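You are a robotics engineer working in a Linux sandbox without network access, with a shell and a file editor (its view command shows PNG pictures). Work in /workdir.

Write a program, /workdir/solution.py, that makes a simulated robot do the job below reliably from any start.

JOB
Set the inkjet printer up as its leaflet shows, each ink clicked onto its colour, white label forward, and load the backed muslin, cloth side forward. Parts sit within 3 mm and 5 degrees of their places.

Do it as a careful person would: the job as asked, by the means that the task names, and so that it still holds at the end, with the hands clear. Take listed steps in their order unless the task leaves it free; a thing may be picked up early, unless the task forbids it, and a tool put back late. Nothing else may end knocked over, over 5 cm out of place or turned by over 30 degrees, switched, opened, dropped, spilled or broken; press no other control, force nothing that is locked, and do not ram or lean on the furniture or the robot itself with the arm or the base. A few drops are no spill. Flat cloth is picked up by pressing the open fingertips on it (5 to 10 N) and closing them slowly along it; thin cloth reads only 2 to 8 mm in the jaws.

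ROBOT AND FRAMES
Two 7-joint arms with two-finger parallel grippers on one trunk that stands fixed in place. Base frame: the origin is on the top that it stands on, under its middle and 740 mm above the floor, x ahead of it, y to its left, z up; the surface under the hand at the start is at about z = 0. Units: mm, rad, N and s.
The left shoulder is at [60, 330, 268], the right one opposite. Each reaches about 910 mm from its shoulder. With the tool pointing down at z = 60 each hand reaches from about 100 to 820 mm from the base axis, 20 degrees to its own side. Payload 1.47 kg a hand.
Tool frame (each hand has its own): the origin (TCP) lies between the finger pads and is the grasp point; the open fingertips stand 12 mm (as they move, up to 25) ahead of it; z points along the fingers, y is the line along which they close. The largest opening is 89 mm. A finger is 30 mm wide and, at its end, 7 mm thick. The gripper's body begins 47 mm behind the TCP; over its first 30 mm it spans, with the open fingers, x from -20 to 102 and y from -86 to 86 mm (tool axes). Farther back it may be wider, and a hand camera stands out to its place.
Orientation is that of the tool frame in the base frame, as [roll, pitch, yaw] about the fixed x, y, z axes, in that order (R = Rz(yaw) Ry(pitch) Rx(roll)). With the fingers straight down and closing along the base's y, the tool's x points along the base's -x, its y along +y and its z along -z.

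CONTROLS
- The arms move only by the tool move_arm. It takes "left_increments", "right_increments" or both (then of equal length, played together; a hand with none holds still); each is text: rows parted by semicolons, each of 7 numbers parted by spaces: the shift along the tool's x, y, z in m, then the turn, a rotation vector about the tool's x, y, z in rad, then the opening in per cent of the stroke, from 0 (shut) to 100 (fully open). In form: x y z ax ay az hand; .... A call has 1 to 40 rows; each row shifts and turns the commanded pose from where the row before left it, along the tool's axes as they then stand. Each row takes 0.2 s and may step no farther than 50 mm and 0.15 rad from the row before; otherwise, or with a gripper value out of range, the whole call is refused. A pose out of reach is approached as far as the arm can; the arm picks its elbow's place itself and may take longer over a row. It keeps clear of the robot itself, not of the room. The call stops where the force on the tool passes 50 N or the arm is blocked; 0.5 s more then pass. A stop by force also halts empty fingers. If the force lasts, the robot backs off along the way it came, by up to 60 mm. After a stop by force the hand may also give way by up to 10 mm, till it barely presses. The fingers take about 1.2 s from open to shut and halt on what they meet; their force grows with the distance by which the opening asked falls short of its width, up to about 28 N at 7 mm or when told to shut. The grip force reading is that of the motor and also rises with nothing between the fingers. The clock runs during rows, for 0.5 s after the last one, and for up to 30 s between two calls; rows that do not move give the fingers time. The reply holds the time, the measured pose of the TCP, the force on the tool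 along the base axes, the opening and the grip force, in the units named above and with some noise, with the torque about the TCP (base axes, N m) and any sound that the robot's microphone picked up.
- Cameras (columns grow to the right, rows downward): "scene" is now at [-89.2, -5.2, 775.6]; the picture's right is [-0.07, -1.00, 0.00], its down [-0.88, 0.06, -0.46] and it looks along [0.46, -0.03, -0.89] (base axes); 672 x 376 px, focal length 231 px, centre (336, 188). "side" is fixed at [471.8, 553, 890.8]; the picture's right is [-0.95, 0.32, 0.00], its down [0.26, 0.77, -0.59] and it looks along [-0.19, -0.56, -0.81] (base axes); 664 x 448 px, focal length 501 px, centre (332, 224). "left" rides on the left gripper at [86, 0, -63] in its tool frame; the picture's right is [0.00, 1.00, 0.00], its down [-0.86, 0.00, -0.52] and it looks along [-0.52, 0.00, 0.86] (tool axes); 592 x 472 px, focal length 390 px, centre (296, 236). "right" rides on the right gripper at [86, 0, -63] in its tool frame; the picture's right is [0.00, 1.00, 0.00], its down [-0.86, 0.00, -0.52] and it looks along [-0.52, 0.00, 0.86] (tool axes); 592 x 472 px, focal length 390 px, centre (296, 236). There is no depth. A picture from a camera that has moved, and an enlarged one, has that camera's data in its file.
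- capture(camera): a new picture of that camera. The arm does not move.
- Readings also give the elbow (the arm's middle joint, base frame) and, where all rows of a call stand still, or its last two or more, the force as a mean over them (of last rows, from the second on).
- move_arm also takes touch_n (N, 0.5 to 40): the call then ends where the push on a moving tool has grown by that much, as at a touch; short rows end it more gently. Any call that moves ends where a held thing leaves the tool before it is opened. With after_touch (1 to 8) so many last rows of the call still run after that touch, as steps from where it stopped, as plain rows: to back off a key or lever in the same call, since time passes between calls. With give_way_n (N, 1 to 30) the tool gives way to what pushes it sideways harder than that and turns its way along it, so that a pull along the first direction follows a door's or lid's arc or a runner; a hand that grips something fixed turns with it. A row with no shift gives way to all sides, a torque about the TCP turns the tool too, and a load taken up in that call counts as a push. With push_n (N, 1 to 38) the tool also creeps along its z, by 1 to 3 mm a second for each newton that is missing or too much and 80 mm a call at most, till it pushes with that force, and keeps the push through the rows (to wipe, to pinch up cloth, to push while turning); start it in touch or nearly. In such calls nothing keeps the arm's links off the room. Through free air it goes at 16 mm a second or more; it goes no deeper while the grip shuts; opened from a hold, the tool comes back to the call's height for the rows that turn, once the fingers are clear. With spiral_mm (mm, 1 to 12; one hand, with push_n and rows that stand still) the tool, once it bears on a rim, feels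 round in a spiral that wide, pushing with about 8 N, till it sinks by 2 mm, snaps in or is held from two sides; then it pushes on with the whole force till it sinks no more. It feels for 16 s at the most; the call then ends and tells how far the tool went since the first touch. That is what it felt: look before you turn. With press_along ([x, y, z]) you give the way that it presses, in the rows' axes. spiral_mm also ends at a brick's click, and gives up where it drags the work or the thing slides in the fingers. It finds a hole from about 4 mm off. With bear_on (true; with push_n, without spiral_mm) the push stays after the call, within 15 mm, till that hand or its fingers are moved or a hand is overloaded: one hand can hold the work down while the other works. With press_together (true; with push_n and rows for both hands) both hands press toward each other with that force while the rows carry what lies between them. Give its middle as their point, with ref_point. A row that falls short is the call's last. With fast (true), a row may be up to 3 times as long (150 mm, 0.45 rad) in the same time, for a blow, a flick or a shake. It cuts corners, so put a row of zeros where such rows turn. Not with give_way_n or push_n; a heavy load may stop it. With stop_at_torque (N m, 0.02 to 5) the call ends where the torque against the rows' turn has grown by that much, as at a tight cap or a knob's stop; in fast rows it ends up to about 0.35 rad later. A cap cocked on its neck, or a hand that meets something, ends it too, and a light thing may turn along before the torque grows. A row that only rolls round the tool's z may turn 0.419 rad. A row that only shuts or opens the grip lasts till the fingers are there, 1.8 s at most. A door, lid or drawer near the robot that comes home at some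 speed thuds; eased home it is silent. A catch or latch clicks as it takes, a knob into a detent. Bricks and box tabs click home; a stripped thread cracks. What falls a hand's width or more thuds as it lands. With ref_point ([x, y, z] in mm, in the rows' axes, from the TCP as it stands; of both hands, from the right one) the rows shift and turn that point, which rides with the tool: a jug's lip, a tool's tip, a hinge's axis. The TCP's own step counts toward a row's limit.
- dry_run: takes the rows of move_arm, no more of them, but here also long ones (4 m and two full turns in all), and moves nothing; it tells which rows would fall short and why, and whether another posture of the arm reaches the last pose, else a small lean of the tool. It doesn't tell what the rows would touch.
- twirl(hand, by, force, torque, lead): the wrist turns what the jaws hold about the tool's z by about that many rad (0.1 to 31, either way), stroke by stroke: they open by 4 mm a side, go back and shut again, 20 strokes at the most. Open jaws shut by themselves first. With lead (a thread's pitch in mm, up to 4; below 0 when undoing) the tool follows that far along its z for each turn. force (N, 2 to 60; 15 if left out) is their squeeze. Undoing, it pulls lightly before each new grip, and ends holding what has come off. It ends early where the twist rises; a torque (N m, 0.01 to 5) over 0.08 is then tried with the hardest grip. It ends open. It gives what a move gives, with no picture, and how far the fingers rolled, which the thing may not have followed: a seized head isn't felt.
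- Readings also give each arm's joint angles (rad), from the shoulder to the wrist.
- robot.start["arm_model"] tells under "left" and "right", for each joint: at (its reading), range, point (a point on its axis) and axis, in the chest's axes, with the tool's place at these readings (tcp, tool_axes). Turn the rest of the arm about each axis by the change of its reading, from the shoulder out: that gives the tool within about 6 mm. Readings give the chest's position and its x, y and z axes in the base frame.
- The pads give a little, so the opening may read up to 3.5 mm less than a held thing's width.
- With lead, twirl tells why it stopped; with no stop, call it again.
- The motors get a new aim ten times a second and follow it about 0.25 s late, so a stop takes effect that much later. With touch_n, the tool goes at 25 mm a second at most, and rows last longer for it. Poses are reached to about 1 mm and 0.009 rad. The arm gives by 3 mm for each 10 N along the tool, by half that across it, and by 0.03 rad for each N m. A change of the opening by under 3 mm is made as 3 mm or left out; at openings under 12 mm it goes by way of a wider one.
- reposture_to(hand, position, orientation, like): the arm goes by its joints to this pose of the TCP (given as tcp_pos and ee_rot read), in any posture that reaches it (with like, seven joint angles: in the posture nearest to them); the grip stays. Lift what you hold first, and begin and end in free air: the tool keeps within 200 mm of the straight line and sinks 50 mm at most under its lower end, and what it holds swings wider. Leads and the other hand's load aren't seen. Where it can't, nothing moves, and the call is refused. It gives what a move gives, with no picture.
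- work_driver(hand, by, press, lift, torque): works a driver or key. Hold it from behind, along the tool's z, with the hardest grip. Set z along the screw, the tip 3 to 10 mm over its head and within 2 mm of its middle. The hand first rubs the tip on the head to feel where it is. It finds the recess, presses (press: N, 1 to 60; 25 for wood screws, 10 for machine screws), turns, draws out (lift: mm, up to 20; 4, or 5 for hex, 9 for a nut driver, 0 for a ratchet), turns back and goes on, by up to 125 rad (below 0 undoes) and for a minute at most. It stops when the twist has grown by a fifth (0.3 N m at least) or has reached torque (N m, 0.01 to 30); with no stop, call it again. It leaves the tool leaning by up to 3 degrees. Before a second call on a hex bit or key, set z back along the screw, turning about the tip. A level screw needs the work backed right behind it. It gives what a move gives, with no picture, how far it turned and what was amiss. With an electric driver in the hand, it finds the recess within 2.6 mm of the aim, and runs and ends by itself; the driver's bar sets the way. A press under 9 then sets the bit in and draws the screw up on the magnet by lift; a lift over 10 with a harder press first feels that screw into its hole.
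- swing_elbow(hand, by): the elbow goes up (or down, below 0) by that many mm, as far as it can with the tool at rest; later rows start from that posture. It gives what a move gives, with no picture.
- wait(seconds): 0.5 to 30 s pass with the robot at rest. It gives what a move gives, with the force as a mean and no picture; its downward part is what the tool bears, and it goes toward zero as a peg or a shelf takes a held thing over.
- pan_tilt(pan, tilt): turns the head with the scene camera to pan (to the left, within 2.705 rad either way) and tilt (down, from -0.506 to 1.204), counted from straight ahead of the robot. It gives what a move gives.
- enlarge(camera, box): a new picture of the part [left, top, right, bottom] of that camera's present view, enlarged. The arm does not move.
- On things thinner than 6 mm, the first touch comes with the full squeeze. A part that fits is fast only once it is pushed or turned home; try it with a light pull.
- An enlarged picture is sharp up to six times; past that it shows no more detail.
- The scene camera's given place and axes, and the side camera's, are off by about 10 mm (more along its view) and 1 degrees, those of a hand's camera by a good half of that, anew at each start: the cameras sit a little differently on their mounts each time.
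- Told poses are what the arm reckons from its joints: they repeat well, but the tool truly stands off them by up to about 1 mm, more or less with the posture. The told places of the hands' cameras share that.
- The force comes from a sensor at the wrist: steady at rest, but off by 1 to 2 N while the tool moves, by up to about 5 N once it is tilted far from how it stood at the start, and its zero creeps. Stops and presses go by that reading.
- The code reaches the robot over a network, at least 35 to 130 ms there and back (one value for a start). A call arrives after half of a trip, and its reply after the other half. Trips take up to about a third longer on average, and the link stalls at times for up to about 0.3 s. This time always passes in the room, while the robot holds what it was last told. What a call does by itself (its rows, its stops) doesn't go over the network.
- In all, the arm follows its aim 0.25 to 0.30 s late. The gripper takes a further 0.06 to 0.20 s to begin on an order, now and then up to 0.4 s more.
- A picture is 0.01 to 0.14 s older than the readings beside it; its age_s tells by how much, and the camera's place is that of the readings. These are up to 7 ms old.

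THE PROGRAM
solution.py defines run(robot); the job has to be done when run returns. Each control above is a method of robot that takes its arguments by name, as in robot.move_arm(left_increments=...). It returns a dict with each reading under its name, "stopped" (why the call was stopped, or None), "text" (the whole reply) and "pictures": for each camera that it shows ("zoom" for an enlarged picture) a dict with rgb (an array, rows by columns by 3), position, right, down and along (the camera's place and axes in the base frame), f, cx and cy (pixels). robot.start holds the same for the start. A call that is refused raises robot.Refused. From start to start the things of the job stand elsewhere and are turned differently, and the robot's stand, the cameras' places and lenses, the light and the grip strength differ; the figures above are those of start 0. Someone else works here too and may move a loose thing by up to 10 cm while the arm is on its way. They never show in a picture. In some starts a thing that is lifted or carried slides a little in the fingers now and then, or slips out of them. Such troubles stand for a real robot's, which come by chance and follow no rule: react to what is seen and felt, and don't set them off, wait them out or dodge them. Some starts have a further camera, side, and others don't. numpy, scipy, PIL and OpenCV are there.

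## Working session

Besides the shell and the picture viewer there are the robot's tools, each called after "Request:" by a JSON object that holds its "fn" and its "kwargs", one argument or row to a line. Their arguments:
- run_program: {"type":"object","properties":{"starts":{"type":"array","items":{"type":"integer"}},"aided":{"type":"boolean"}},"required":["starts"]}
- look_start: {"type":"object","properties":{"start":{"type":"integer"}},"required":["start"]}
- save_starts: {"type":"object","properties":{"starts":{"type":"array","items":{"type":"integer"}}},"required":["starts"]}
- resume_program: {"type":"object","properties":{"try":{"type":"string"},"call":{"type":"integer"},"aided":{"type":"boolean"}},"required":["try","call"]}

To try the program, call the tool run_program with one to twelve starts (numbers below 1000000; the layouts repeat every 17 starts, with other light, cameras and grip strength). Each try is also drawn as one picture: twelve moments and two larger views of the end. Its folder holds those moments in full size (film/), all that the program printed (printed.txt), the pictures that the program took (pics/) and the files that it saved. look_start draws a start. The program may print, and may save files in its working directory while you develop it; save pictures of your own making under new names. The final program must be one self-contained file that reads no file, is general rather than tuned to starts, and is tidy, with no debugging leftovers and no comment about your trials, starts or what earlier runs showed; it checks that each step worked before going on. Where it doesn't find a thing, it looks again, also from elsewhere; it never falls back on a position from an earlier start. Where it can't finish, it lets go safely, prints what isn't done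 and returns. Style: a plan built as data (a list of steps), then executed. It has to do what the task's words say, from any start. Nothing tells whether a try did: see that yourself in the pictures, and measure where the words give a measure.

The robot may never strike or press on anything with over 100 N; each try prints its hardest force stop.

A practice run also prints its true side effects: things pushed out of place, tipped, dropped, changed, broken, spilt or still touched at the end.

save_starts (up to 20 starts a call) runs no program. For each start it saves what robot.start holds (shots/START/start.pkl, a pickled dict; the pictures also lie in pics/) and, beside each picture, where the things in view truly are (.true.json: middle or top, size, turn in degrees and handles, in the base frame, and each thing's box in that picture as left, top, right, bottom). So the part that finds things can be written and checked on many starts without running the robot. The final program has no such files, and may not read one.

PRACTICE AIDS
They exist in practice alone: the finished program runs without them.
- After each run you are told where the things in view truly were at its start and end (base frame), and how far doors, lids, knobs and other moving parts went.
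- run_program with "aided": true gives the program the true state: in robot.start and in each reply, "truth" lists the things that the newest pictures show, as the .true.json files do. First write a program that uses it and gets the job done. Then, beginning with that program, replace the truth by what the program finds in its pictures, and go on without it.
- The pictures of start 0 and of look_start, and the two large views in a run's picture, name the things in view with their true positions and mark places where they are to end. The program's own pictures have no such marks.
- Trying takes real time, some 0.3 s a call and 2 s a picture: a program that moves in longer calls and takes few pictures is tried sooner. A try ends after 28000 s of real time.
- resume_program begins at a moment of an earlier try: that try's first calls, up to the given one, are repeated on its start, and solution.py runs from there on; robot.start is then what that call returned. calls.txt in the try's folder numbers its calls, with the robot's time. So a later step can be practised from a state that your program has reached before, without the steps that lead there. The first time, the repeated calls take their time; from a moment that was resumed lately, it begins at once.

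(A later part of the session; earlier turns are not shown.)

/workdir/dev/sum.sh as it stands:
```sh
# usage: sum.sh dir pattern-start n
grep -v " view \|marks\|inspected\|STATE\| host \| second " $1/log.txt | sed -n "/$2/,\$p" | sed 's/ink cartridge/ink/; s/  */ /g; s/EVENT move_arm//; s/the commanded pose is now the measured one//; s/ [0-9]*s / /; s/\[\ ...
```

Request:
{"fn": "run_program", "kwargs": {
  "starts": [17,24,35,38,40,42,43,44,45,46,49,36],
  "aided": true
}}

```text
start 17: the program ran to its end; ended at 755 s after 497 calls; force stops 0; side effects: none; picture: runs/034_start17/film.png
truly, at the start (base frame, mm): inkjet printer middle [305.0, -24.0, 48.0], turned 2.0 degrees; feed roller middle [436.0, -333.0, 22.0], turned -95.0 degrees; waste ink pad middle [154.0, -418.0, 22.0], turned -153.0 degrees; print head middle [371.0, -287.0, 17.0], turned -95.0 degrees; printer cover middle [282.0, 264.0, 16.0], turned -91.0 degrees; sheet support middle [445.0, 261.0, 59.0], turned -91.0 degrees; backed muslin sheet middle [397.0, 262.0, 80.0], turned -91.0 degrees; black ink cartridge middle [306.0, -252.0, 26.0], turned -95.0 degrees; grey ink cartridge middle [239.0, -246.0, 26.0], turned -95.0 degrees; blue ink cartridge middle [291.0, -282.0, 13.0], turned 62.0 degrees; pink ink cartridge middle [254.0, -473.0, 7.0], turned -66.0 degrees; yellow ink cartridge middle [294.0, -391.0, 26.0], turned -95.0 degrees; red ink cartridge middle [222.0, -373.0, 13.0], turned 95.0 degrees; green t-shirt middle [326.0, -612.0, 32.0], its own corners (two of the hem, then the upper outer ends) [[331.0, -691.0, 1.0], [322.0, -619.0, 1.0], [424.0, -562.0, 1.0], [249.0, -667.0, 1.0]], the middle of its top edge [348.0, -528.0, 5.0], 20% lying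 open; printer cover board middle [340.0, 263.0, 17.0], turned -91.0 degrees; printer leaflet middle [605.0, -342.0, 133.0], turned -90.0 degrees
truly, at the end (base frame, mm): inkjet printer middle [305.0, -24.0, 48.0], turned 2.0 degrees; feed roller middle [305.0, -2.0, 66.0], turned 2.0 degrees; waste ink pad middle [154.0, -418.0, 22.0], turned -153.0 degrees; print head middle [370.0, -287.0, 17.0], turned -95.0 degrees; printer cover middle [282.0, 264.0, 16.0], turned -91.0 degrees; sheet support middle [445.0, 261.0, 59.0], turned -91.0 degrees; backed muslin sheet middle [397.0, 262.0, 80.0], turned -91.0 degrees; black ink cartridge middle [306.0, -252.0, 26.0], turned -95.0 degrees; grey ink cartridge middle [238.0, -246.0, 26.0], turned -95.0 degrees; blue ink cartridge middle [291.0, -282.0, 13.0], turned 89.0 degrees; pink ink cartridge middle [254.0, -473.0, 7.0], turned -66.0 degrees; yellow ink cartridge middle [294.0, -391.0, 26.0], turned -95.0 degrees; red ink cartridge middle [156.0, -610.0, 20.0], turned -180.0 degrees; printer cover board middle [340.0, 263.0, 17.0], turned -91.0 degrees
dev limit

start 24: the program ran to its end; ended at 826 s after 541 calls; force stops 0; side effects: none; picture: runs/034_start24/film.png
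truly, at the start (base frame, mm): inkjet printer middle [311.0, 148.0, 48.0], turned -174.0 degrees; feed roller middle [460.0, -130.0, 22.0], turned -90.0 degrees; waste ink pad middle [202.0, -295.0, 22.0], turned -94.0 degrees; print head middle [390.0, -90.0, 17.0], turned -90.0 degrees; printer cover middle [285.0, 453.0, 16.0], turned -82.0 degrees; sheet support middle [446.0, 475.0, 59.0], turned -82.0 degrees; backed muslin sheet middle [399.0, 469.0, 80.0], turned -82.0 degrees; black ink cartridge middle [338.0, -67.0, 13.0], turned -9.0 degrees; grey ink cartridge middle [77.0, -183.0, 7.0], turned -35.0 degrees; blue ink cartridge middle [323.0, -130.0, 26.0], turned -90.0 degrees; pink ink cartridge middle [293.0, -170.0, 13.0], turned 30.0 degrees; yellow ink cartridge middle [365.0, -222.0, 13.0], turned 0.0 degrees; red ink cartridge middle [88.0, -54.0, 7.0], turned 130.0 degrees; ink tank board middle [355.0, -130.0, 15.0], turned -90.0 degrees; printer leaflet middle [609.0, -150.0, 133.0], turned -91.0 degrees; printer cover board middle [342.0, 461.0, 17.0], turned -82.0 degrees
truly, at the end (base frame, mm): inkjet printer middle [311.0, 148.0, 48.0], turned -174.0 degrees; feed roller middle [314.0, 126.0, 66.0], turned -174.0 degrees; waste ink pad middle [202.0, -295.0, 22.0], turned -94.0 degrees; print head middle [390.0, -90.0, 17.0], turned -90.0 degrees; printer cover middle [285.0, 453.0, 16.0], turned -82.0 degrees; sheet support middle [446.0, 475.0, 59.0], turned -82.0 degrees; backed muslin sheet middle [399.0, 469.0, 80.0], turned -82.0 degrees; black ink cartridge middle [338.0, -67.0, 13.0], turned -159.0 degrees; grey ink cartridge middle [77.0, -183.0, 7.0], turned -35.0 degrees; blue ink cartridge middle [323.0, -130.0,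 26.0], turned -90.0 degrees; pink ink cartridge middle [293.0, -170.0, 13.0], turned 64.0 degrees; yellow ink cartridge middle [365.0, -222.0, 13.0], turned -32.0 degrees; red ink cartridge middle [88.0, -54.0, 7.0], turned 130.0 degrees; green t-shirt middle [326.0, -412.0, 32.0], its own corners (two of the hem, then the upper outer ends) [[330.0, -491.0, 1.0], [322.0, -419.0, 1.0], [424.0, -363.0, 1.0], [249.0, -467.0, 1.0]], the middle of its top edge [348.0, -328.0, 5.0], 20% lying open
dev limit

start 35: the program did not end by itself; ended at 1062 s after 705 calls; force stops 0; side effects: none; picture: runs/034_start35/film.png
truly, at the start (base frame, mm): inkjet printer middle [280.0, 166.0, 48.0], turned -90.0 degrees; feed roller middle [444.0, -126.0, 22.0], turned -89.0 degrees; waste ink pad middle [247.0, -130.0, 28.0], turned -8.0 degrees; print head middle [374.0, -88.0, 17.0], turned -89.0 degrees; printer cover middle [277.0, 470.0, 16.0], turned -90.0 degrees; sheet support middle [440.0, 470.0, 59.0], turned -90.0 degrees; backed muslin sheet middle [392.0, 470.0, 80.0], turned -90.0 degrees; black ink cartridge middle [306.0, -59.0, 26.0], turned -89.0 degrees; grey ink cartridge middle [170.0, -52.0, 7.0], turned -56.0 degrees; blue ink cartridge middle [308.0, -129.0, 26.0], turned -89.0 degrees; pink ink cartridge middle [121.0, -213.0, 7.0], turned 129.0 degrees; yellow ink cartridge middle [351.0, -209.0, 13.0], turned 19.0 degrees; red ink cartridge middle [239.0, -198.0, 13.0], turned 87.0 degrees; ink tank board middle [340.0, -129.0, 15.0], turned -89.0 degrees; printer cover board middle [335.0, 470.0, 17.0], turned -90.0 degrees; printer leaflet middle [615.0, -152.0, 133.0], turned -90.0 degrees
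truly, at the end (base frame, mm): inkjet printer middle [280.0, 166.0, 48.0], turned -90.0 degrees; feed roller middle [301.0, 166.0, 66.0], turned -90.0 degrees; waste ink pad middle [244.0, 94.0, 56.0], turned -90.0 degrees; print head middle [243.0, 201.0, 48.0], turned -90.0 degrees; printer cover middle [277.0, 470.0, 16.0], turned -90.0 degrees; sheet support middle [440.0, 470.0, 59.0], turned -90.0 degrees; backed muslin sheet middle [392.0, 470.0, 80.0], turned -90.0 degrees; black ink cartridge middle [243.0, 246.0, 62.0], turned -90.0 degrees; grey ink cartridge middle [243.0, 228.0, 62.0], turned -90.0 degrees; blue ink cartridge middle [243.0, 210.0, 62.0], turned -90.0 degrees; pink ink cartridge middle [243.0, 191.0, 62.0], turned -90.0 degrees; yellow ink cartridge middle [350.0, -209.0, 13.0], turned -29.0 degrees; red ink cartridge middle [238.0, -198.0, 13.0], turned 164.0 degrees; printer cover board middle [335.0, 470.0, 17.0], turned -90.0 degrees; green t-shirt middle [326.0, -412.0, 32.0], its own corners (two of the hem, then the upper outer ends) [[331.0, -491.0, 1.0], [322.0, -419.0, 1.0], [424.0, -362.0, 1.0], [249.0, -467.0, 1.0]], the middle of its top edge [348.0, -328.0, 5.0], 20% lying open; ink tank board middle [339.0, -129.0, 15.0], turned -89.0 degrees

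start 38: the program ran to its end; ended at 2285 s after 1480 calls; force stops 0; side effects: none; picture: runs/034_start38/film.png
truly, at the start (base frame, mm): inkjet printer middle [338.0, -40.0, 48.0], turned -88.0 degrees; feed roller middle [440.0, -330.0, 22.0], turned -90.0 degrees; waste ink pad middle [369.0, -421.0, 28.0], turned -139.0 degrees; print head middle [370.0, -290.0, 17.0], turned -90.0 degrees; printer cover middle [278.0, 268.0, 16.0], turned -89.0 degrees; sheet support middle [441.0, 270.0, 59.0], turned -89.0 degrees; backed muslin sheet middle [394.0, 269.0, 80.0], turned -89.0 degrees; black ink cartridge middle [313.0, -250.0, 13.0], turned -157.0 degrees; grey ink cartridge middle [233.0, -288.0, 13.0], turned -72.0 degrees; blue ink cartridge middle [303.0, -330.0, 26.0], turned -90.0 degrees; pink ink cartridge middle [109.0, -503.0, 7.0], turned -44.0 degrees; yellow ink cartridge middle [280.0, -429.0, 13.0], turned 103.0 degrees; red ink cartridge middle [232.0, -395.0, 13.0], turned 21.0 degrees; printer leaflet middle [590.0, -351.0, 133.0], turned -89.0 degrees; ink tank board middle [335.0, -330.0, 15.0], turned -90.0 degrees; green t-shirt middle [326.0, -612.0, 32.0], its own corners (two of the hem, then the upper outer ends) [[331.0, -691.0, 1.0], [322.0, -619.0, 1.0], [424.0, -562.0, 1.0], [249.0, -667.0, 1.0]], the middle of its top edge [348.0, -528.0, 5.0], 20% lying open
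truly, at the end (base frame, mm): inkjet printer middle [338.0, -40.0, 48.0], turned -88.0 degrees; feed roller middle [360.0, -40.0, 66.0], turned -88.0 degrees; waste ink pad middle [305.0, -114.0, 56.0], turned -88.0 degrees; print head middle [300.0, -6.0, 48.0], turned -88.0 degrees; printer cover middle [322.0, -41.0, 100.0], turned 92.0 degrees; sheet support middle [424.0, -38.0, 121.0], turned -88.0 degrees; backed muslin sheet middle [403.0, -38.0, 124.0], turned -88.0 degrees; black ink cartridge middle [298.0, 39.0, 62.0], turned -88.0 degrees; grey ink cartridge middle [299.0, 21.0, 62.0], turned -88.0 degrees; blue ink cartridge middle [300.0, 3.0, 62.0], turned -87.0 degrees; pink ink cartridge middle [300.0, -15.0, 62.0], turned -88.0 degrees; yellow ink cartridge middle [301.0, -33.0, 62.0], turned -88.0 degrees; red ink cartridge middle [302.0, -51.0, 62.0], turned -88.0 degrees; green t-shirt middle [326.0, -612.0, 32.0], its own corners (two of the hem, then the upper outer ends) [[331.0, -691.0, 1.0], [322.0, -619.0, 1.0], [424.0, -562.0, 1.0], [249.0, -667.0, 1.0]], the middle of its top edge [348.0, -528.0, 5.0], 20% lying open; ink tank board middle [334.0, -330.0, 15.0], turned -90.0 degrees
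All steps are done.

start 40: the program ran to its end; ended at 1766 s after 1162 calls; force stops 0; side effects: none; picture: runs/034_start40/film.png
truly, at the start (base frame, mm): inkjet printer middle [257.0, -179.0, 48.0], turned -85.0 degrees; feed roller middle [390.0, -480.0, 22.0], turned -90.0 degrees; waste ink pad middle [320.0, -550.0, 28.0], turned -90.0 degrees; print head middle [300.0, -459.0, 17.0], turned -180.0 degrees; printer cover middle [227.0, 120.0, 16.0], turned -90.0 degrees; sheet support middle [390.0, 120.0, 59.0], turned -90.0 degrees; backed muslin sheet middle [342.0, 120.0, 80.0], turned -90.0 degrees; black ink cartridge middle [253.0, -410.0, 26.0], turned -90.0 degrees; grey ink cartridge middle [160.0, -433.0, 26.0], turned -2.0 degrees; blue ink cartridge middle [238.0, -525.0, 13.0], turned -28.0 degrees; pink ink cartridge middle [189.0, -565.0, 13.0], turned 0.0 degrees; yellow ink cartridge middle [188.0, -501.0, 13.0], turned 66.0 degrees; red ink cartridge middle [83.0, -616.0, 7.0], turned -102.0 degrees; green t-shirt middle [276.0, -762.0, 32.0], its own corners (two of the hem, then the upper outer ends) [[280.0, -841.0, 1.0], [272.0, -769.0, 1.0], [374.0, -713.0, 1.0], [199.0, -817.0, 1.0]], the middle of its top edge [298.0, -678.0, 5.0], 20% lying open; printer cover board middle [285.0, 120.0, 17.0], turned -90.0 degrees
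truly, at the end (base frame, mm): inkjet printer middle [257.0, -179.0, 48.0], turned -85.0 degrees; feed roller middle [279.0, -177.0, 66.0], turned -84.0 degrees; print head middle [218.0, -147.0, 48.0], turned -84.0 degrees; printer cover middle [240.0, -181.0, 100.0], turned -85.0 degrees; sheet support middle [341.0, -170.0, 121.0], turned 96.0 degrees; backed muslin sheet middle [323.0, -173.0, 124.0], turned -85.0 degrees; black ink cartridge middle [214.0, -102.0, 62.0], turned -84.0 degrees; grey ink cartridge middle [216.0, -120.0, 62.0], turned -84.0 degrees; blue ink cartridge middle [217.0, -138.0, 62.0], turned -84.0 degrees; pink ink cartridge middle [219.0, -156.0, 62.0], turned -84.0 degrees; yellow ink cartridge middle [221.0, -174.0, 62.0], turned -85.0 degrees; red ink cartridge middle [223.0, -192.0, 62.0], turned -84.0 degrees; ink tank board middle [285.0, -480.0, 15.0], turned -90.0 degrees; printer leaflet middle [547.0, -462.0, 133.0], turned -93.0 degrees
All steps are done.

start 42: the program ran to its end; ended at 2112 s after 1404 calls; force stops 1, the hardest at 50 N; side effects: none; picture: runs/034_start42/film.png
truly, at the start (base frame, mm): inkjet printer middle [269.0, 112.0, 48.0], turned -89.0 degrees; feed roller middle [390.0, -180.0, 22.0], turned -90.0 degrees; waste ink pad middle [298.0, -263.0, 28.0], turned -169.0 degrees; print head middle [320.0, -140.0, 17.0], turned -90.0 degrees; printer cover middle [227.0, 420.0, 16.0], turned -90.0 degrees; sheet support middle [390.0, 420.0, 59.0], turned -90.0 degrees; backed muslin sheet middle [342.0, 420.0, 80.0], turned -90.0 degrees; black ink cartridge middle [253.0, -110.0, 26.0], turned -90.0 degrees; grey ink cartridge middle [237.0, -267.0, 13.0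], turned 76.0 degrees; blue ink cartridge middle [253.0, -180.0, 26.0], turned -90.0 degrees; pink ink cartridge middle [179.0, -270.0, 13.0], turned -140.0 degrees; yellow ink cartridge middle [18.0, -213.0, 7.0], turned 34.0 degrees; red ink cartridge middle [178.0, -113.0, 13.0], turned 134.0 degrees; printer leaflet middle [548.0, -186.0, 133.0], turned -87.0 degrees; ink tank board middle [285.0, -180.0, 15.0], turned -90.0 degrees; printer cover board middle [285.0, 420.0, 17.0], turned -90.0 degrees
truly, at the end (base frame, mm): inkjet printer middle [269.0, 112.0, 48.0], turned -89.0 degrees; feed roller middle [291.0, 113.0, 66.0], turned -89.0 degrees; waste ink pad middle [234.0, 39.0, 56.0], turned -89.0 degrees; print head middle [232.0, 146.0, 48.0], turned -89.0 degrees; printer cover middle [252.0, 112.0, 100.0], turned 91.0 degrees; sheet support middle [353.0, 113.0, 121.0], turned 91.0 degrees; backed muslin sheet middle [335.0, 113.0, 124.0], turned -89.0 degrees; black ink cartridge middle [232.0, 191.0, 62.0], turned -89.0 degrees; grey ink cartridge middle [232.0, 173.0, 62.0], turned -89.0 degrees; blue ink cartridge middle [232.0, 155.0, 62.0], turned -89.0 degrees; pink ink cartridge middle [232.0, 137.0, 62.0], turned -90.0 degrees; yellow ink cartridge middle [233.0, 119.0, 62.0], turned -89.0 degrees; red ink cartridge middle [233.0, 101.0, 62.0], turned -90.0 degrees; green t-shirt middle [276.0, -462.0, 32.0], its own corners (two of the hem, then the upper outer ends) [[280.0, -541.0, 1.0], [272.0, -469.0, 1.0], [374.0, -413.0, 1.0], [199.0, -517.0, 1.0]], the middle of its top edge [298.0, -378.0, 5.0], 20% lying open; printer cover board middle [285.0, 420.0, 17.0], turned -90.0 degrees
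All steps are done.

start 43: the program ran to its end; ended at 1893 s after 1285 calls; force stops 0; side effects: none; picture: runs/034_start43/film.png
truly, at the start (base frame, mm): inkjet printer middle [322.0, 155.0, 48.0], turned 11.0 degrees; feed roller middle [440.0, -130.0, 22.0], turned -90.0 degrees; waste ink pad middle [370.0, -200.0, 28.0], turned -90.0 degrees; print head middle [384.0, -100.0, 17.0], turned 88.0 degrees; printer cover middle [285.0, 441.0, 16.0], turned -93.0 degrees; sheet support middle [448.0, 432.0, 59.0], turned -93.0 degrees; backed muslin sheet middle [400.0, 435.0, 80.0], turned -93.0 degrees; black ink cartridge middle [303.0, -60.0, 26.0], turned -90.0 degrees; grey ink cartridge middle [263.0, -299.0, 7.0], turned -84.0 degrees; blue ink cartridge middle [306.0, -101.0, 13.0], turned 41.0 degrees; pink ink cartridge middle [81.0, -220.0, 7.0], turned 59.0 degrees; yellow ink cartridge middle [238.0, -210.0, 13.0], turned 41.0 degrees; red ink cartridge middle [239.0, -107.0, 13.0], turned 71.0 degrees; ink tank board middle [335.0, -130.0, 15.0], turned -90.0 degrees; printer leaflet middle [603.0, -161.0, 133.0], turned -89.0 degrees; printer cover board middle [343.0, 438.0, 17.0], turned -93.0 degrees
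truly, at the end (base frame, mm): inkjet printer middle [322.0, 155.0, 48.0], turned 11.0 degrees; feed roller middle [317.0, 176.0, 66.0], turned 11.0 degrees; waste ink pad middle [400.0, 133.0, 56.0], turned 11.0 degrees; print head middle [294.0, 113.0, 48.0], turned 11.0 degrees; printer cover middle [325.0, 137.0, 100.0], turned 11.0 degrees; sheet support middle [305.0, 237.0, 121.0], turned -169.0 degrees; backed muslin sheet middle [309.0, 220.0, 124.0], turned 11.0 degrees; black ink cartridge middle [250.0, 104.0, 62.0], turned 11.0 degrees; grey ink cartridge middle [268.0, 108.0, 62.0], turned 11.0 degrees; blue ink cartridge middle [285.0, 111.0, 62.0], turned 11.0 degrees; pink ink cartridge middle [303.0, 115.0, 62.0], turned 11.0 degrees; yellow ink cartridge middle [321.0, 118.0, 62.0], turned 11.0 degrees; red ink cartridge middle [338.0, 122.0, 62.0], turned 11.0 degrees; green t-shirt middle [326.0, -412.0, 32.0], its own corners (two of the hem, then the upper outer ends) [[331.0, -491.0, 1.0], [322.0, -419.0, 1.0], [424.0, -362.0, 1.0], [249.0, -467.0, 1.0]], the middle of its top edge [348.0, -328.0, 5.0], 20% lying open; printer cover board middle [343.0, 438.0, 17.0], turned -93.0 degrees
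All steps are done.

start 44: the program ran to its end; ended at 2101 s after 1393 calls; force stops 0; side effects: none; picture: runs/034_start44/film.png
truly, at the start (base frame, mm): inkjet printer middle [267.0, 31.0, 48.0], turned 165.0 degrees; feed roller middle [393.0, -270.0, 22.0], turned -89.0 degrees; waste ink pad middle [325.0, -341.0, 28.0], turned -88.0 degrees; print head middle [322.0, -232.0, 17.0], turned -88.0 degrees; printer cover middle [227.0, 320.0, 16.0], turned -90.0 degrees; sheet support middle [390.0, 320.0, 59.0], turned -90.0 degrees; backed muslin sheet middle [342.0, 320.0, 80.0], turned -90.0 degrees; black ink cartridge middle [254.0, -203.0, 26.0], turned -88.0 degrees; grey ink cartridge middle [44.0, -194.0, 7.0], turned -3.0 degrees; blue ink cartridge middle [256.0, -273.0, 26.0], turned -88.0 degrees; pink ink cartridge middle [265.0, -345.0, 13.0], turned 44.0 degrees; yellow ink cartridge middle [195.0, -242.0, 13.0], turned 46.0 degrees; red ink cartridge middle [200.0, -364.0, 13.0], turned -13.0 degrees; ink tank board middle [288.0, -272.0, 15.0], turned -88.0 degrees; printer leaflet middle [554.0, -311.0, 133.0], turned -90.0 degrees
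truly, at the end (base frame, mm): inkjet printer middle [267.0, 31.0, 48.0], turned 165.0 degrees; feed roller middle [262.0, 10.0, 66.0], turned 166.0 degrees; waste ink pad middle [207.0, 84.0, 56.0], turned -15.0 degrees; print head middle [310.0, 58.0, 48.0], turned 165.0 degrees; printer cover middle [271.0, 49.0, 100.0], turned -15.0 degrees; sheet support middle [246.0, -50.0, 121.0], turned -15.0 degrees; backed muslin sheet middle [251.0, -32.0, 124.0], turned 165.0 degrees; black ink cartridge middle [354.0, 47.0, 62.0], turned 165.0 degrees; grey ink cartridge middle [336.0, 51.0, 62.0], turned 165.0 degrees; blue ink cartridge middle [319.0, 56.0, 62.0], turned 165.0 degrees; pink ink cartridge middle [301.0, 60.0, 62.0], turned 165.0 degrees; yellow ink cartridge middle [284.0, 65.0, 62.0], turned 165.0 degrees; red ink cartridge middle [266.0, 69.0, 62.0], turned 165.0 degrees; green t-shirt middle [276.0, -562.0, 32.0], its own corners (two of the hem, then the upper outer ends) [[281.0, -641.0, 1.0], [272.0, -569.0, 1.0], [374.0, -513.0, 1.0], [199.0, -617.0, 1.0]], the middle of its top edge [298.0, -478.0, 5.0], 20% lying open; printer cover board middle [285.0, 320.0, 17.0], turned -90.0 degrees
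All steps are done.

start 45: the program ran to its end; ended at 2572 s after 1813 calls; force stops 0; side effects: none; picture: runs/034_start45/film.png
truly, at the start (base frame, mm): inkjet printer middle [225.0, 28.0, 48.0], turned -93.0 degrees; feed roller middle [390.0, -280.0, 22.0], turned -90.0 degrees; waste ink pad middle [255.0, -432.0, 22.0], turned 173.0 degrees; print head middle [320.0, -240.0, 17.0], turned -90.0 degrees; printer cover middle [227.0, 320.0, 16.0], turned -90.0 degrees; sheet support middle [390.0, 320.0, 59.0], turned -90.0 degrees; backed muslin sheet middle [342.0, 320.0, 80.0], turned -90.0 degrees; black ink cartridge middle [216.0, -203.0, 13.0], turned -51.0 degrees; grey ink cartridge middle [239.0, -346.0, 13.0], turned 121.0 degrees; blue ink cartridge middle [238.0, -257.0, 13.0], turned 84.0 degrees; pink ink cartridge middle [108.0, -456.0, 7.0], turned 111.0 degrees; yellow ink cartridge middle [196.0, -461.0, 7.0], turned 96.0 degrees; red ink cartridge middle [194.0, -333.0, 13.0], turned 10.0 degrees; printer leaflet middle [559.0, -251.0, 133.0], turned -92.0 degrees; ink tank board middle [285.0, -280.0, 15.0], turned -90.0 degrees; green t-shirt middle [276.0, -562.0, 32.0], its own corners (two of the hem, then the upper outer ends) [[281.0, -641.0, 1.0], [272.0, -569.0, 1.0], [374.0, -513.0, 1.0], [199.0, -617.0, 1.0]], the middle of its top edge [298.0, -478.0, 5.0], 20% lying open
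truly, at the end (base frame, mm): inkjet printer middle [225.0, 28.0, 48.0], turned -93.0 degrees; feed roller middle [247.0, 27.0, 66.0], turned -93.0 degrees; waste ink pad middle [186.0, -42.0, 56.0], turned -93.0 degrees; print head middle [191.0, 64.0, 48.0], turned -93.0 degrees; printer cover middle [209.0, 29.0, 100.0], turned -93.0 degrees; sheet support middle [309.0, 23.0, 121.0], turned -93.0 degrees; backed muslin sheet middle [291.0, 24.0, 124.0], turned -93.0 degrees; grey ink cartridge middle [192.0, 91.0, 62.0], turned -93.0 degrees; blue ink cartridge middle [191.0, 73.0, 62.0], turned -93.0 degrees; pink ink cartridge middle [190.0, 55.0, 62.0], turned -93.0 degrees; yellow ink cartridge middle [189.0, 37.0, 62.0], turned -93.0 degrees; red ink cartridge middle [188.0, 19.0, 62.0], turned -93.0 degrees; green t-shirt middle [276.0, -562.0, 32.0], its own corners (two of the hem, then the upper outer ends) [[281.0, -641.0, 1.0], [272.0, -569.0, 1.0], [374.0, -513.0, 1.0], [199.0, -617.0, 1.0]], the middle of its top edge [298.0, -478.0, 5.0], 20% lying open; printer cover board middle [286.0, 320.0, 17.0], turned -90.0 degrees
All steps are done.

start 46: the program ran to its end; ended at 1783 s after 1215 calls; force stops 0; side effects: none; picture: runs/034_start46/film.png
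truly, at the start (base frame, mm): inkjet printer middle [292.0, -23.0, 48.0], turned -93.0 degrees; feed roller middle [440.0, -330.0, 22.0], turned -90.0 degrees; waste ink pad middle [238.0, -329.0, 28.0], turned -29.0 degrees; print head middle [370.0, -290.0, 17.0], turned -90.0 degrees; printer cover middle [277.0, 270.0, 16.0], turned -90.0 degrees; sheet support middle [440.0, 270.0, 59.0], turned -90.0 degrees; backed muslin sheet middle [392.0, 270.0, 80.0], turned -90.0 degrees; black ink cartridge middle [303.0, -260.0, 26.0], turned -90.0 degrees; grey ink cartridge middle [144.0, -244.0, 7.0], turned -178.0 degrees; blue ink cartridge middle [303.0, -330.0, 26.0], turned -90.0 degrees; pink ink cartridge middle [79.0, -435.0, 7.0], turned 11.0 degrees; yellow ink cartridge middle [287.0, -406.0, 13.0], turned 65.0 degrees; red ink cartridge middle [239.0, -252.0, 13.0], turned 37.0 degrees; printer leaflet middle [613.0, -366.0, 133.0], turned -89.0 degrees; ink tank board middle [335.0, -330.0, 15.0], turned -90.0 degrees; green t-shirt middle [326.0, -612.0, 32.0], its own corners (two of the hem, then the upper outer ends) [[331.0, -691.0, 1.0], [322.0, -619.0, 1.0], [424.0, -562.0, 1.0], [249.0, -667.0, 1.0]], the middle of its top edge [348.0, -528.0, 5.0], 20% lying open
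truly, at the end (base frame, mm): inkjet printer middle [292.0, -23.0, 48.0], turned -93.0 degrees; feed roller middle [314.0, -25.0, 66.0], turned -92.0 degrees; waste ink pad middle [252.0, -93.0, 56.0], turned -93.0 degrees; print head middle [257.0, 13.0, 48.0], turned -93.0 degrees; printer cover middle [276.0, -23.0, 100.0], turned 87.0 degrees; sheet support middle [376.0, -26.0, 121.0], turned -92.0 degrees; backed muslin sheet middle [358.0, -26.0, 124.0], turned -93.0 degrees; black ink cartridge middle [259.0, 58.0, 62.0], turned -93.0 degrees; grey ink cartridge middle [258.0, 40.0, 62.0], turned -92.0 degrees; blue ink cartridge middle [258.0, 22.0, 62.0], turned -92.0 degrees; pink ink cartridge middle [257.0, 4.0, 62.0], turned -92.0 degrees; yellow ink cartridge middle [256.0, -14.0, 62.0], turned -93.0 degrees; red ink cartridge middle [255.0, -32.0, 62.0], turned -93.0 degrees; green t-shirt middle [326.0, -612.0, 32.0], its own corners (two of the hem, then the upper outer ends) [[331.0, -691.0, 1.0], [322.0, -619.0, 1.0], [424.0, -562.0, 1.0], [249.0, -667.0, 1.0]], the middle of its top edge [348.0, -528.0, 5.0], 20% lying open; ink tank board middle [335.0, -330.0, 15.0], turned -90.0 degrees
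All steps are done.

start 49: the program ran to its end; ended at 2011 s after 1399 calls; force stops 0; side effects: none; picture: runs/034_start49/film.png
truly, at the start (base frame, mm): inkjet printer middle [291.0, -38.0, 48.0], turned -92.0 degrees; feed roller middle [390.0, -330.0, 22.0], turned -90.0 degrees; waste ink pad middle [320.0, -400.0, 28.0], turned -90.0 degrees; print head middle [320.0, -290.0, 17.0], turned -90.0 degrees; printer cover middle [227.0, 270.0, 16.0], turned -90.0 degrees; sheet support middle [390.0, 270.0, 59.0], turned -90.0 degrees; backed muslin sheet middle [342.0, 270.0, 80.0], turned -90.0 degrees; black ink cartridge middle [253.0, -260.0, 26.0], turned -90.0 degrees; grey ink cartridge middle [185.0, -260.0, 26.0], turned -90.0 degrees; blue ink cartridge middle [244.0, -352.0, 13.0], turned -47.0 degrees; pink ink cartridge middle [91.0, -445.0, 7.0], turned -144.0 degrees; yellow ink cartridge middle [226.0, -418.0, 13.0], turned 88.0 degrees; red ink cartridge middle [184.0, -501.0, 7.0], turned 91.0 degrees; green t-shirt middle [276.0, -612.0, 32.0], its own corners (two of the hem, then the upper outer ends) [[280.0, -691.0, 1.0], [272.0, -619.0, 1.0], [374.0, -563.0, 1.0], [199.0, -667.0, 1.0]], the middle of its top edge [298.0, -528.0, 5.0], 20% lying open
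truly, at the end (base frame, mm): inkjet printer middle [291.0, -38.0, 48.0], turned -92.0 degrees; feed roller middle [314.0, -39.0, 66.0], turned -92.0 degrees; waste ink pad middle [252.0, -108.0, 56.0], turned 88.0 degrees; print head middle [257.0, -2.0, 48.0], turned -92.0 degrees; printer cover middle [275.0, -37.0, 100.0], turned -92.0 degrees; sheet support middle [374.0, -42.0, 121.0], turned -92.0 degrees; backed muslin sheet middle [358.0, -42.0, 124.0], turned -92.0 degrees; black ink cartridge middle [259.0, 43.0, 62.0], turned -93.0 degrees; grey ink cartridge middle [258.0, 25.0, 62.0], turned -93.0 degrees; blue ink cartridge middle [257.0, 7.0, 62.0], turned -92.0 degrees; yellow ink cartridge middle [255.0, -29.0, 62.0], turned -92.0 degrees; green t-shirt middle [276.0, -612.0, 32.0], its own corners (two of the hem, then the upper outer ends) [[280.0, -691.0, 1.0], [272.0, -619.0, 1.0], [374.0, -563.0, 1.0], [199.0, -667.0, 1.0]], the middle of its top edge [298.0, -528.0, 5.0], 20% lying open; ink tank board middle [285.0, -330.0, 15.0], turned -90.0 degrees
All steps are done.

start 36: the program ran to its end; ended at 1713 s after 1181 calls; force stops 0; side effects: none; picture: runs/034_start36/film.png
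truly, at the start (base frame, mm): inkjet printer middle [321.0, -27.0, 48.0], turned -85.0 degrees; feed roller middle [440.0, -330.0, 22.0], turned -90.0 degrees; waste ink pad middle [370.0, -400.0, 28.0], turned -90.0 degrees; print head middle [370.0, -290.0, 17.0], turned -90.0 degrees; printer cover middle [282.0, 272.0, 16.0], turned -91.0 degrees; sheet support middle [445.0, 269.0, 59.0], turned -91.0 degrees; backed muslin sheet middle [397.0, 270.0, 80.0], turned -91.0 degrees; black ink cartridge middle [303.0, -260.0, 26.0], turned -90.0 degrees; grey ink cartridge middle [151.0, -414.0, 7.0], turned 4.0 degrees; blue ink cartridge middle [303.0, -330.0, 26.0], turned -90.0 degrees; pink ink cartridge middle [293.0, -474.0, 20.0], turned 95.0 degrees; yellow ink cartridge middle [257.0, -371.0, 13.0], turned -21.0 degrees; red ink cartridge middle [232.0, -258.0, 13.0], turned 82.0 degrees; ink tank board middle [335.0, -330.0, 15.0], turned -90.0 degrees; printer leaflet middle [607.0, -331.0, 133.0], turned -92.0 degrees; green t-shirt middle [326.0, -612.0, 32.0], its own corners (two of the hem, then the upper outer ends) [[331.0, -691.0, 1.0], [322.0, -619.0, 1.0], [424.0, -562.0, 1.0], [249.0, -667.0, 1.0]], the middle of its top edge [348.0, -528.0, 5.0], 20% lying open
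truly, at the end (base frame, mm): inkjet printer middle [321.0, -27.0, 48.0], turned -85.0 degrees; feed roller middle [343.0, -25.0, 66.0], turned -85.0 degrees; waste ink pad middle [293.0, -102.0, 56.0], turned -85.0 degrees; print head middle [282.0, 5.0, 48.0], turned -85.0 degrees; printer cover middle [304.0, -29.0, 100.0], turned -84.0 degrees; sheet support middle [405.0, -19.0, 121.0], turned -85.0 degrees; backed muslin sheet middle [387.0, -20.0, 124.0], turned -85.0 degrees; black ink cartridge middle [278.0, 49.0, 62.0], turned -85.0 degrees; grey ink cartridge middle [279.0, 31.0, 62.0], turned -84.0 degrees; blue ink cartridge middle [281.0, 14.0, 62.0], turned -85.0 degrees; pink ink cartridge middle [282.0, -4.0, 62.0], turned -85.0 degrees; yellow ink cartridge middle [284.0, -22.0, 62.0], turned -85.0 degrees; red ink cartridge middle [286.0, -40.0, 62.0], turned -85.0 degrees; green t-shirt middle [326.0, -612.0, 32.0], its own corners (two of the hem, then the upper outer ends) [[331.0, -691.0, 1.0], [322.0, -619.0, 1.0], [424.0, -562.0, 1.0], [249.0, -667.0, 1.0]], the middle of its top edge [348.0, -528.0, 5.0], 20% lying open; ink tank board middle [334.0, -330.0, 15.0], turned -90.0 degrees
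All steps are done.
```

```bash
cd /workdir; for s in 17 24 35; do echo == $s; grep "PRINT\|END\|DEV\|CRASH" runs/034_start$s/log.txt | cut -c1-130; done; echo; for s in 38 40 42 43 44 45 46 49 36; do echo == $s $(tail -1 runs/034_start$s/log.txt); grep "PRINT" runs/034_start$s/log.txt | grep -v "All steps" | cut -c1-120; done; ls runs/034_start35; tail -3 runs/034_start35/printed.txt; tail -4 runs/034_start35/log.txt | cut -c1-200; tail -3 runs/034_start35/calls.txt | cut -c1-200
```

```text
== 17
206 330s PRINT feed roller: the feed roller slipped out of the fingers
314 476s PRINT waste pad: no grip fits the waste pad where it lies
333 506s PRINT waste pad: no grip fits the waste pad where it lies
352 536s PRINT waste pad: no grip fits the waste pad where it lies
371 564s PRINT waste pad: no grip fits the waste pad where it lies
390 593s PRINT waste pad: no grip fits the waste pad where it lies
409 623s PRINT waste pad: no grip fits the waste pad where it lies
428 651s PRINT waste pad: no grip fits the waste pad where it lies
447 681s PRINT waste pad: no grip fits the waste pad where it lies
466 711s PRINT waste pad: no grip fits the waste pad where it lies
485 740s PRINT waste pad: no grip fits the waste pad where it lies
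497 754s DEV LIMIT
497 754s END cpu 142.74
== 24
236 362s PRINT waste pad: the left hand fell short: None
264 405s PRINT waste pad: the left hand fell short: None
293 450s PRINT waste pad: the left hand fell short: None
321 493s PRINT waste pad: the left hand fell short: None
350 537s PRINT waste pad: the left hand fell short: None
378 580s PRINT waste pad: the left hand fell short: None
407 624s PRINT waste pad: the left hand fell short: None
435 666s PRINT waste pad: the left hand fell short: None
464 710s PRINT waste pad: the left hand fell short: None
492 755s PRINT waste pad: the left hand fell short: None
521 799s PRINT waste pad: the left hand fell short: None
541 826s DEV LIMIT
541 826s END cpu 163.61
== 35

== 38 1480 2285s END cpu 176.22
919 1424s PRINT yellow ink: the ink cartridge slipped out of the fingers
1147 1766s PRINT red ink: the ink cartridge slipped out of the fingers
== 40 1162 1766s END cpu 123.43
== 42 1398 2112s END cpu 217.40
266 452s PRINT waste pad: the fingers missed the waste pad
1129 1727s PRINT cover: the right arm cannot come down to the cover
== 43 1284 1893s END cpu 151.64
286 433s PRINT print head: the fingers missed the print head
== 44 1391 2101s END cpu 168.66
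759 1170s PRINT yellow ink: the ink cartridge slipped out of the fingers
1167 1782s PRINT sheet support: the sheet support slipped out of the fingers
== 45 1810 2572s END cpu 185.40
1219 1751s PRINT yellow ink: the left arm cannot come down to the ink cartridge
== 46 1215 1783s END cpu 146.64
274 416s PRINT waste pad: the waste pad is no longer where it was
== 49 1395 2011s END cpu 164.29
1072 1551s PRINT cover: the right hand fell short: None
1119 1617s PRINT cover: the right arm refused a move: it found no way there; nothing moved
== 36 1179 1713s END cpu 120.99
calls.txt
film
film.png
log.txt
moves.txt
o001.jpg
o002.jpg
o003.jpg
o004.jpg
o005.jpg
o006.jpg
o007.jpg
o008.jpg
o009.jpg
o010.jpg
o011.jpg
o012.jpg
o013.jpg
o014.jpg
o015.jpg
o016.jpg
o017.jpg
o018.jpg
o019.jpg
o020.jpg
o021.jpg
o022.jpg
o023.jpg
o024.jpg
o025.jpg
o026.jpg
o027.jpg
o028.jpg
o029.jpg
o030.jpg
o031.jpg
o032.jpg
o033.jpg
o034.jpg
o035.jpg
o036.jpg
o037.jpg
o038.jpg
o039.jpg
o040.jpg
o041.jpg
o042.jpg
o043.jpg
o044.jpg
o045.jpg
o046.jpg
o047.jpg
o048.jpg
o049.jpg
o050.jpg
o051.jpg
o052.jpg
o053.jpg
o054.jpg
o055.jpg
o056.jpg
o057.jpg
o058.jpg
o059.jpg
o060.jpg
o061.jpg
o062.jpg
o063.jpg
o064.jpg
o065.jpg
o066.jpg
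o067.jpg
o068.jpg
o069.jpg
o070.jpg
o071.jpg
o072.jpg
o073.jpg
o074.jpg
o075.jpg
o076.jpg
o077.jpg
o078.jpg
o079.jpg
o080.jpg
o081.jpg
o082.jpg
o083.jpg
o084.jpg
o085.jpg
o086.jpg
o087.jpg
o088.jpg
o089.jpg
o090.jpg
o091.jpg
o092.jpg
o093.jpg
o094.jpg
o095.jpg
o096.jpg
o097.jpg
pics
printed.txt
solution.py
state175.pkl
state210.pkl
state219.pkl
state252.pkl
state259.pkl
state295.pkl
state304.pkl
state353.pkl
state362.pkl
state418.pkl
state427.pkl
state457.pkl
state493.pkl
state562.pkl
state571.pkl
state601.pkl
state639.pkl
state695.pkl
state704.pkl
704 1062s inspected ink cartridge (243.3,192.1,62.1|-90/0) 0.87 ~pink i[0.27 1.07 0.11]
704 1062s advance pink ink [0.91 0.27 0.63] 1.10 0.11 0.26
704 1062s STATE yellow ink
704 1062s advance yellow ink [0.91 0.79 0.14] 397.55 -49.00 127.77
702 1060.8 s reposture_to
703 1061.8 s wait
704 1061.9 s enlarge
```

```bash
cd /workdir && free -m; cat /sys/fs/cgroup/memory.max /sys/fs/cgroup/memory.peak /sys/fs/cgroup/memory.events 2>/dev/null; dmesg 2>/dev/null | tail -3; ls -la --time-style=full-iso runs/034_start35/{log.txt,printed.txt,calls.txt,film.png} | cut -c24-; tail -2 runs/034_start35/calls.txt; cat dev/off.py; cat dev/t_plan.py; cat dev/plan.sh
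```

```text
               total        used        free      shared  buff/cache   available
Mem:            3984         314        3707          13         172        3670
Swap:              0           0           0
t   14543 1970-01-01 00:00:00.000000000 +0000 runs/034_start35/calls.txt
t 1635315 1970-01-01 00:00:00.000000000 +0000 runs/034_start35/film.png
t   17724 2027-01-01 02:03:38.441982174 +0000 runs/034_start35/log.txt
t       0 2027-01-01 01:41:09.193421422 +0000 runs/034_start35/printed.txt
703 1061.8 s wait
704 1061.9 s enlarge
# offline job from a state pickle
exec(open('/workdir/dev/lib.py').read())
def note(*a): pass
src=open('/workdir/dev/debug.py').read(); exec(src[src.index('def _restore'):src.index('def run(robot)')])
def load(path):
    st=pickle.load(open('/workdir/runs/'+path,'rb')); R=type('R',(),dict(start=st['start'],Refused=Exception))(); job=Job(R); _restore(job,st); return job
def near(job,x,y): return min((t for t in job.scene.things if t.pose is not None),key=lambda t:np.hypot(t.pose[0,3]-x,t.pose[1,3]-y))
import json
from PIL import Image
def pic(job,run,name,hand=None):
    b=f'/workdir/runs/{run}/pics/{name}'; d=json.load(open(b+'.json')); d['rgb']=np.array(Image.open(b+'.png').convert('RGB'))
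    hand=hand or name.split('_')[1]; p=Picture(d,job.hands[hand].camera,NOTHING); p.raw=d['rgb']; return p
def picname(run,call):
    calls=[int(l.split()[0]) for l in open(f'/workdir/runs/{run}/calls.txt') if 'capture' in l or 'enlarge' in l]
    names=sorted((n[:-4] for n in os.listdir(f'/workdir/runs/{run}/pics') if n.endswith('.png') and not n.startswith('000')),key=lambda n:int(n.split('_')[0]))
    return names[calls.index(call)]
def first_state(run): return sorted(glob.glob(f'/workdir/runs/{run}/state*.pkl'),key=lambda s:int(s.split('state')[-1][:-4]))[0].split('runs/')[1]
def survey_pics(job,run,upto=None):
    d=f'/workdir/runs/{run}/pics/'; names=sorted((n[:-4] for n in os.listdir(d) if n.endswith('t.png') and not n.startswith('000')),key=lambda n:int(n.split('_')[0]))
    calls=[int(l.split()[0]) for l in open(f'/workdir/runs/{run}/calls.txt') if 'capture' in l]
    upto=upto or int(next(l for l in open(f'/workdir/runs/{run}/log.txt') if 'spotted' in l).split()[0]); out=[]
    for n,c in zip(names,calls):
        if c<=upto:
            p=pic(job,run,n); h=job.hands[n.split('_')[1]]; palm=palm_boxes(FULL_GAP)
            p.screens=(finger_boxes(FULL_GAP).grown(.8)+Boxes(palm.frames[:-1],palm.halves[:-1])).at(p.told@inverse(h.camera.seat))+h.arm.column+h.other.arm.column; p.name=n; out.append(p)
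    return out
exec(open('/workdir/dev/off.py').read())
sys.path.insert(0,'/workdir/dev'); from lay import truth
def build(k,var=0):
    start=pickle.load(open(f'/workdir/shots/{k}/start.pkl','rb')); job=Job(type('R',(),dict(start=start,Refused=Exception))()); T=truth(k); sc=job.scene
    P=lambda n:shift(*T[n]['centre'])@turn('z',T[n].get('yaw',0))
    sc.printer.pose=upright(P('inkjet printer'),0)
    names=['feed roller','waste ink pad','print head']+[i+' ink cartridge' for i in INKS]+['printer cover','sheet support','backed muslin sheet']
    for t,n in zip(sc.things,names):
        t.true=n
        if n not in T: continue
        t.pose=P(n); t.oriented=t.inspected=True
        if T[n].get('tilt',0)>45: t.pose=t.pose@turn('z',90*(var%4))@turn('y',90)
    def tray(n,sh):
        c=[upright(P(n),0)@e@shift(0,-sh.on_tray[1],0) for e in EITHER_END]; return Thing('tray',TRAY,min(c,key=lambda p:p[0,3]))
    sc.trays=[tray('feed roller',ROLLER),tray('sheet support' if 'sheet support' in T else 'backed muslin sheet',SUPPORT if 'sheet support' in T else SHEET)]
    x,y=sc.trays[0].pose[:2,3]
    sc.keep_out=Boxes.spanning((150, 900, -1300, y - 430, 0, 900), (-500, 900, -1300, y - 390, 0, 250),(-500, 900, -1300, y - 520, 0, 900))+Boxes.spanning((0, 200, -280, 280, 0, 320)).at(shift(x + 135, y) @ turn('y', 30))
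    sc.map_holders()
    S=load(first_state('027_start33')); S.scene.fittings=NOTHING
    if not os.path.exists('/tmp/shirt.pkl'): S.scene.map_shirt(survey_pics(S,'027_start33')); pickle.dump((S.scene.shirt.frames,S.scene.shirt.halves),open('/tmp/shirt.pkl','wb'))
    sc.shirt=Boxes(*pickle.load(open('/tmp/shirt.pkl','rb'))).at(shift(*(np.array([x,y])-(335,-330))))
    return job
if __name__=='__main__':
  for k in map(int,sys.argv[1:]):
    job=build(k,k); out=f'{k}: '; t0=time.time(); todo=[(t,s) for t,s in zip(job.scene.things,PLAN) if t.pose is not None]; fails=0
    while todo and fails<8:
        t,s=todo.pop(0); o=''
        for n in range(5):
            m=job.plan_seating(t,s)
            if m: o+=f'{m.hand.name[0].upper()}{m.cost:.0f}'; break
            m=job.plan_regrasp(t)
            d=(not m or m.cost>DEAR_COST) and job.plan_drag(t)
            if d and (not m or d.cost<m.cost): m=d; o+='drag'
            if not m: o+='X'; break
            o+=f'{m.hand.name[0]}{m.cost:.0f}>'; t.pose=m.goal
        out+=f'{s.name[:4]}:{o} '
        if o.endswith('X') and s.ink and fails<7: fails+=1; todo.insert(sum(bool(q[1].ink) for q in todo),(t,s)); fails+=2*(not todo[0][1].ink or todo[0][0] is t)
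        else: t.pose=job.seats(s)[0]; t.seat=np.eye(4)
    print(out,f'{time.time()-t0:.0f}s',flush=True)
export OMP_NUM_THREADS=1 OPENBLAS_NUM_THREADS=1; cd /workdir; (python3 dev/t_plan.py 0 1 2 3 4 5 6 7 8 > /tmp/a.txt 2>&1 &  python3 dev/t_plan.py 9 10 11 12 13 14 15 16 > /tmp/b.txt 2>&1; wait); cat /tmp/a.txt /tmp/b.txt
```

```bash
cd /workdir && sh dev/sum.sh runs/034_start17 "advance feed" 22 170; echo; sh dev/sum.sh runs/034_start24 "advance waste" 14 190; sed -n '/^22[6-9] /,/^24[0-2] /p' runs/034_start24/moves.txt | cut -c1-230 | head -14
```

```text
189 advance feed roller None 356.20 -44.18 97.06
193 plan plan_seating right 2.80 (436.9,-332.0,40.3|-95/180) (305.8,-0.8,84.8|2/180) 
197 hover feed roller (437.0,-332.0,21.8|-95/0) 0.76 o34 right [-0. 0. -1.] ~feed r[ 1.02 1.04 -0.19]
206  stopped in row 1 (right hand): the held thing left the tool;  None
206 PRINT feed roller: the feed roller slipped out of the fingers
218 stand (305.6,-22.2,0.0|2/0) 0.85 0.91
218 stand (306.8,-52.1,0.0|2/0) 0.42 0.78
218 stand (324.9,-21.5,0.0|2/0) 0.57 0.78
218 stand (274.4,-23.4,0.0|2/0) 0.60 0.77
218 stand (338.3,-58.4,0.0|2/0) 0.31 0.74
227 spotted feed roller (436.9,-332.5,22.0|-95/0) 0.73 ~feed r[0.92 1.55 0.03]
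233 advance feed roller None 356.75 -44.13 97.11
235 plan plan_seating right 2.80 (436.8,-332.6,40.3|85/180) (305.8,-0.8,84.8|-178/180) 
239 hover feed roller (436.8,-332.8,21.9|-95/0) 0.75 o37 right [ 0. 0. -1.] ~feed r[ 0.8 1.16 -0.14]
252 hold feed roller (306.3,-0.4,137.2|2/1) 0.74 o39 [0.5 0.8 1.0|-0.0 0.5 -0.0] ~feed r[-0.68 1.57 0.22]
258 hold feed roller (305.5,-0.6,86.7|2/0) 0.77 o41 [-0.1 -0.0 0.0|-0.0 -0.1 0.0] ~feed r[-0.52 1.43 0.74]
263 insert (0, 0) 0.64 [0.2 -0.0 0.9|0.1 0.1 -0.3]
273 advance feed roller None 0.77 0.01 0.26
273 advance waste pad None 425.00 -34.00 24.78
275 plan plan_regrasp right 9.84 (164.4,-411.4,32.7|-153/135) (83.5,-625.0,32.7|-0/135) BARRED
277 plan plan_regrasp right 9.95 (162.3,-412.5,35.1|-153/150) (102.2,-569.5,35.1|30/150) BARRED
279 plan plan_regrasp right 6.63 (228.4,-377.0,36.5|-43/150) (131.5,-610.0,27.8|-0/120) 

228 advance waste pad None 472.02 -34.00 80.80
230 plan plan_regrasp left 8.05 (202.9,-281.9,29.6|-94/120) (123.1,575.0,29.6|180/120) 
236 PRINT waste pad: the left hand fell short: None
256 stand (311.6,147.0,0.0|-174/0) 0.78 0.88
256 stand (308.3,180.8,0.0|6/0) 0.49 0.79
256 stand (339.2,186.8,0.0|-174/0) 0.36 0.79
256 stand (339.9,220.3,0.0|0/0) 0.25 0.73
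256 stand (280.5,143.9,0.0|-174/0) 0.54 0.72
256 advance waste pad None 472.02 -34.00 80.80
258 plan plan_regrasp left 13.34 (202.8,-283.6,32.7|-94/135) (121.5,575.0,32.7|180/135) 
264 PRINT waste pad: the left hand fell short: None
285 stand (311.6,146.9,0.0|-174/0) 0.79 0.88
285 stand (311.6,146.9,0.0|-174/0) 0.79 0.79
285 stand (342.8,150.0,0.0|-174/0) 0.55 0.79
226 repo l [323.3 86.2 274.6] -> [323.7, 86.1, 274.5] [3.138, -0.159, -1.311] F[0.3, 0.2, 0.4] gap89.0 q[ 0.69 -0.51 -0. 2.42 0.1 1.11 -0.66]
231 move l 1r [0. 0. 0.] [0. 0. 0.] g61 -> [323.9, 86.1, 274.8] [3.138, -0.16, -1.311] F[0.3, 0.5, 0.5] gap54.1 q[ 0.69 -0.51 -0. 2.42 0.1 1.11 -0.66]
232 repo l [ 202.9 -281.9 379.6] -> [202.7, -282.2, 380.0] [3.14, -1.047, -1.635] F[0.8, 0.5, -0.1] gap54.1 q[ 1.21 -0.01 0.15 2.02 1.18 0.26 -1.31]
234 move l 9r [-242.8 0.2 140.4] [0. 0. 0.] g61 -> [203.3, -281.7, 293.1] [-3.14, -1.049, -1.637] F[1.0, 0.1, -0.2] gap54.1 q[ 1.19 0.1 0.18 2.04 1.7 0.22 -1.85]
235 move l 6r [-167.6 0.5 96.8] [ 0. -0. -0.] g61 -> [203.1, -281.7, 292.9] [-3.142, -1.047, -1.635] F[0.9, 0.2, 0.1] gap54.1 q[ 1.2 0.1 0.18 2.04 1.7 0.22 -1.85]
236 move l 6r [-167.3 0.2 96.9] [0. 0. 0.] g61 -> [203.0, -281.7, 293.0] [-3.142, -1.047, -1.635] F[0.7, 0.2, 0.1] gap54.1 q[ 1.2 0.1 0.18 2.04 1.7 0.22 -1.85]
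237 repo r [ 289.8 -330.1 440. ] -> [289.6, -329.6, 440.2] [-3.14, -0.001, 0.0] F[-0.4, 0.1, 0.6] gap89.0 q[-0. -0.73 0. 2.03 0. 1.84 -0. ]
239 move r 2r [ 0.2 0.1 40. ] [-0. -0. -0.] g100 -> [290.1, -330.2, 399.8] [-3.14, -0.001, -0.002] F[0.0, 0.0, 0.5] gap89.0 q[-0. -0.79 0. 2.19 0. 1.74 -0. ]
240 repo l [ 38.6 -164.3 419.9] -> [38.5, -164.5, 420.4] [2.759, -0.768, -1.777] F[-0.6, 0.2, -0.3] gap54.1 q[ 1.25 -0.34 0.11 2.11 0.86 0.99 -0.92]
```

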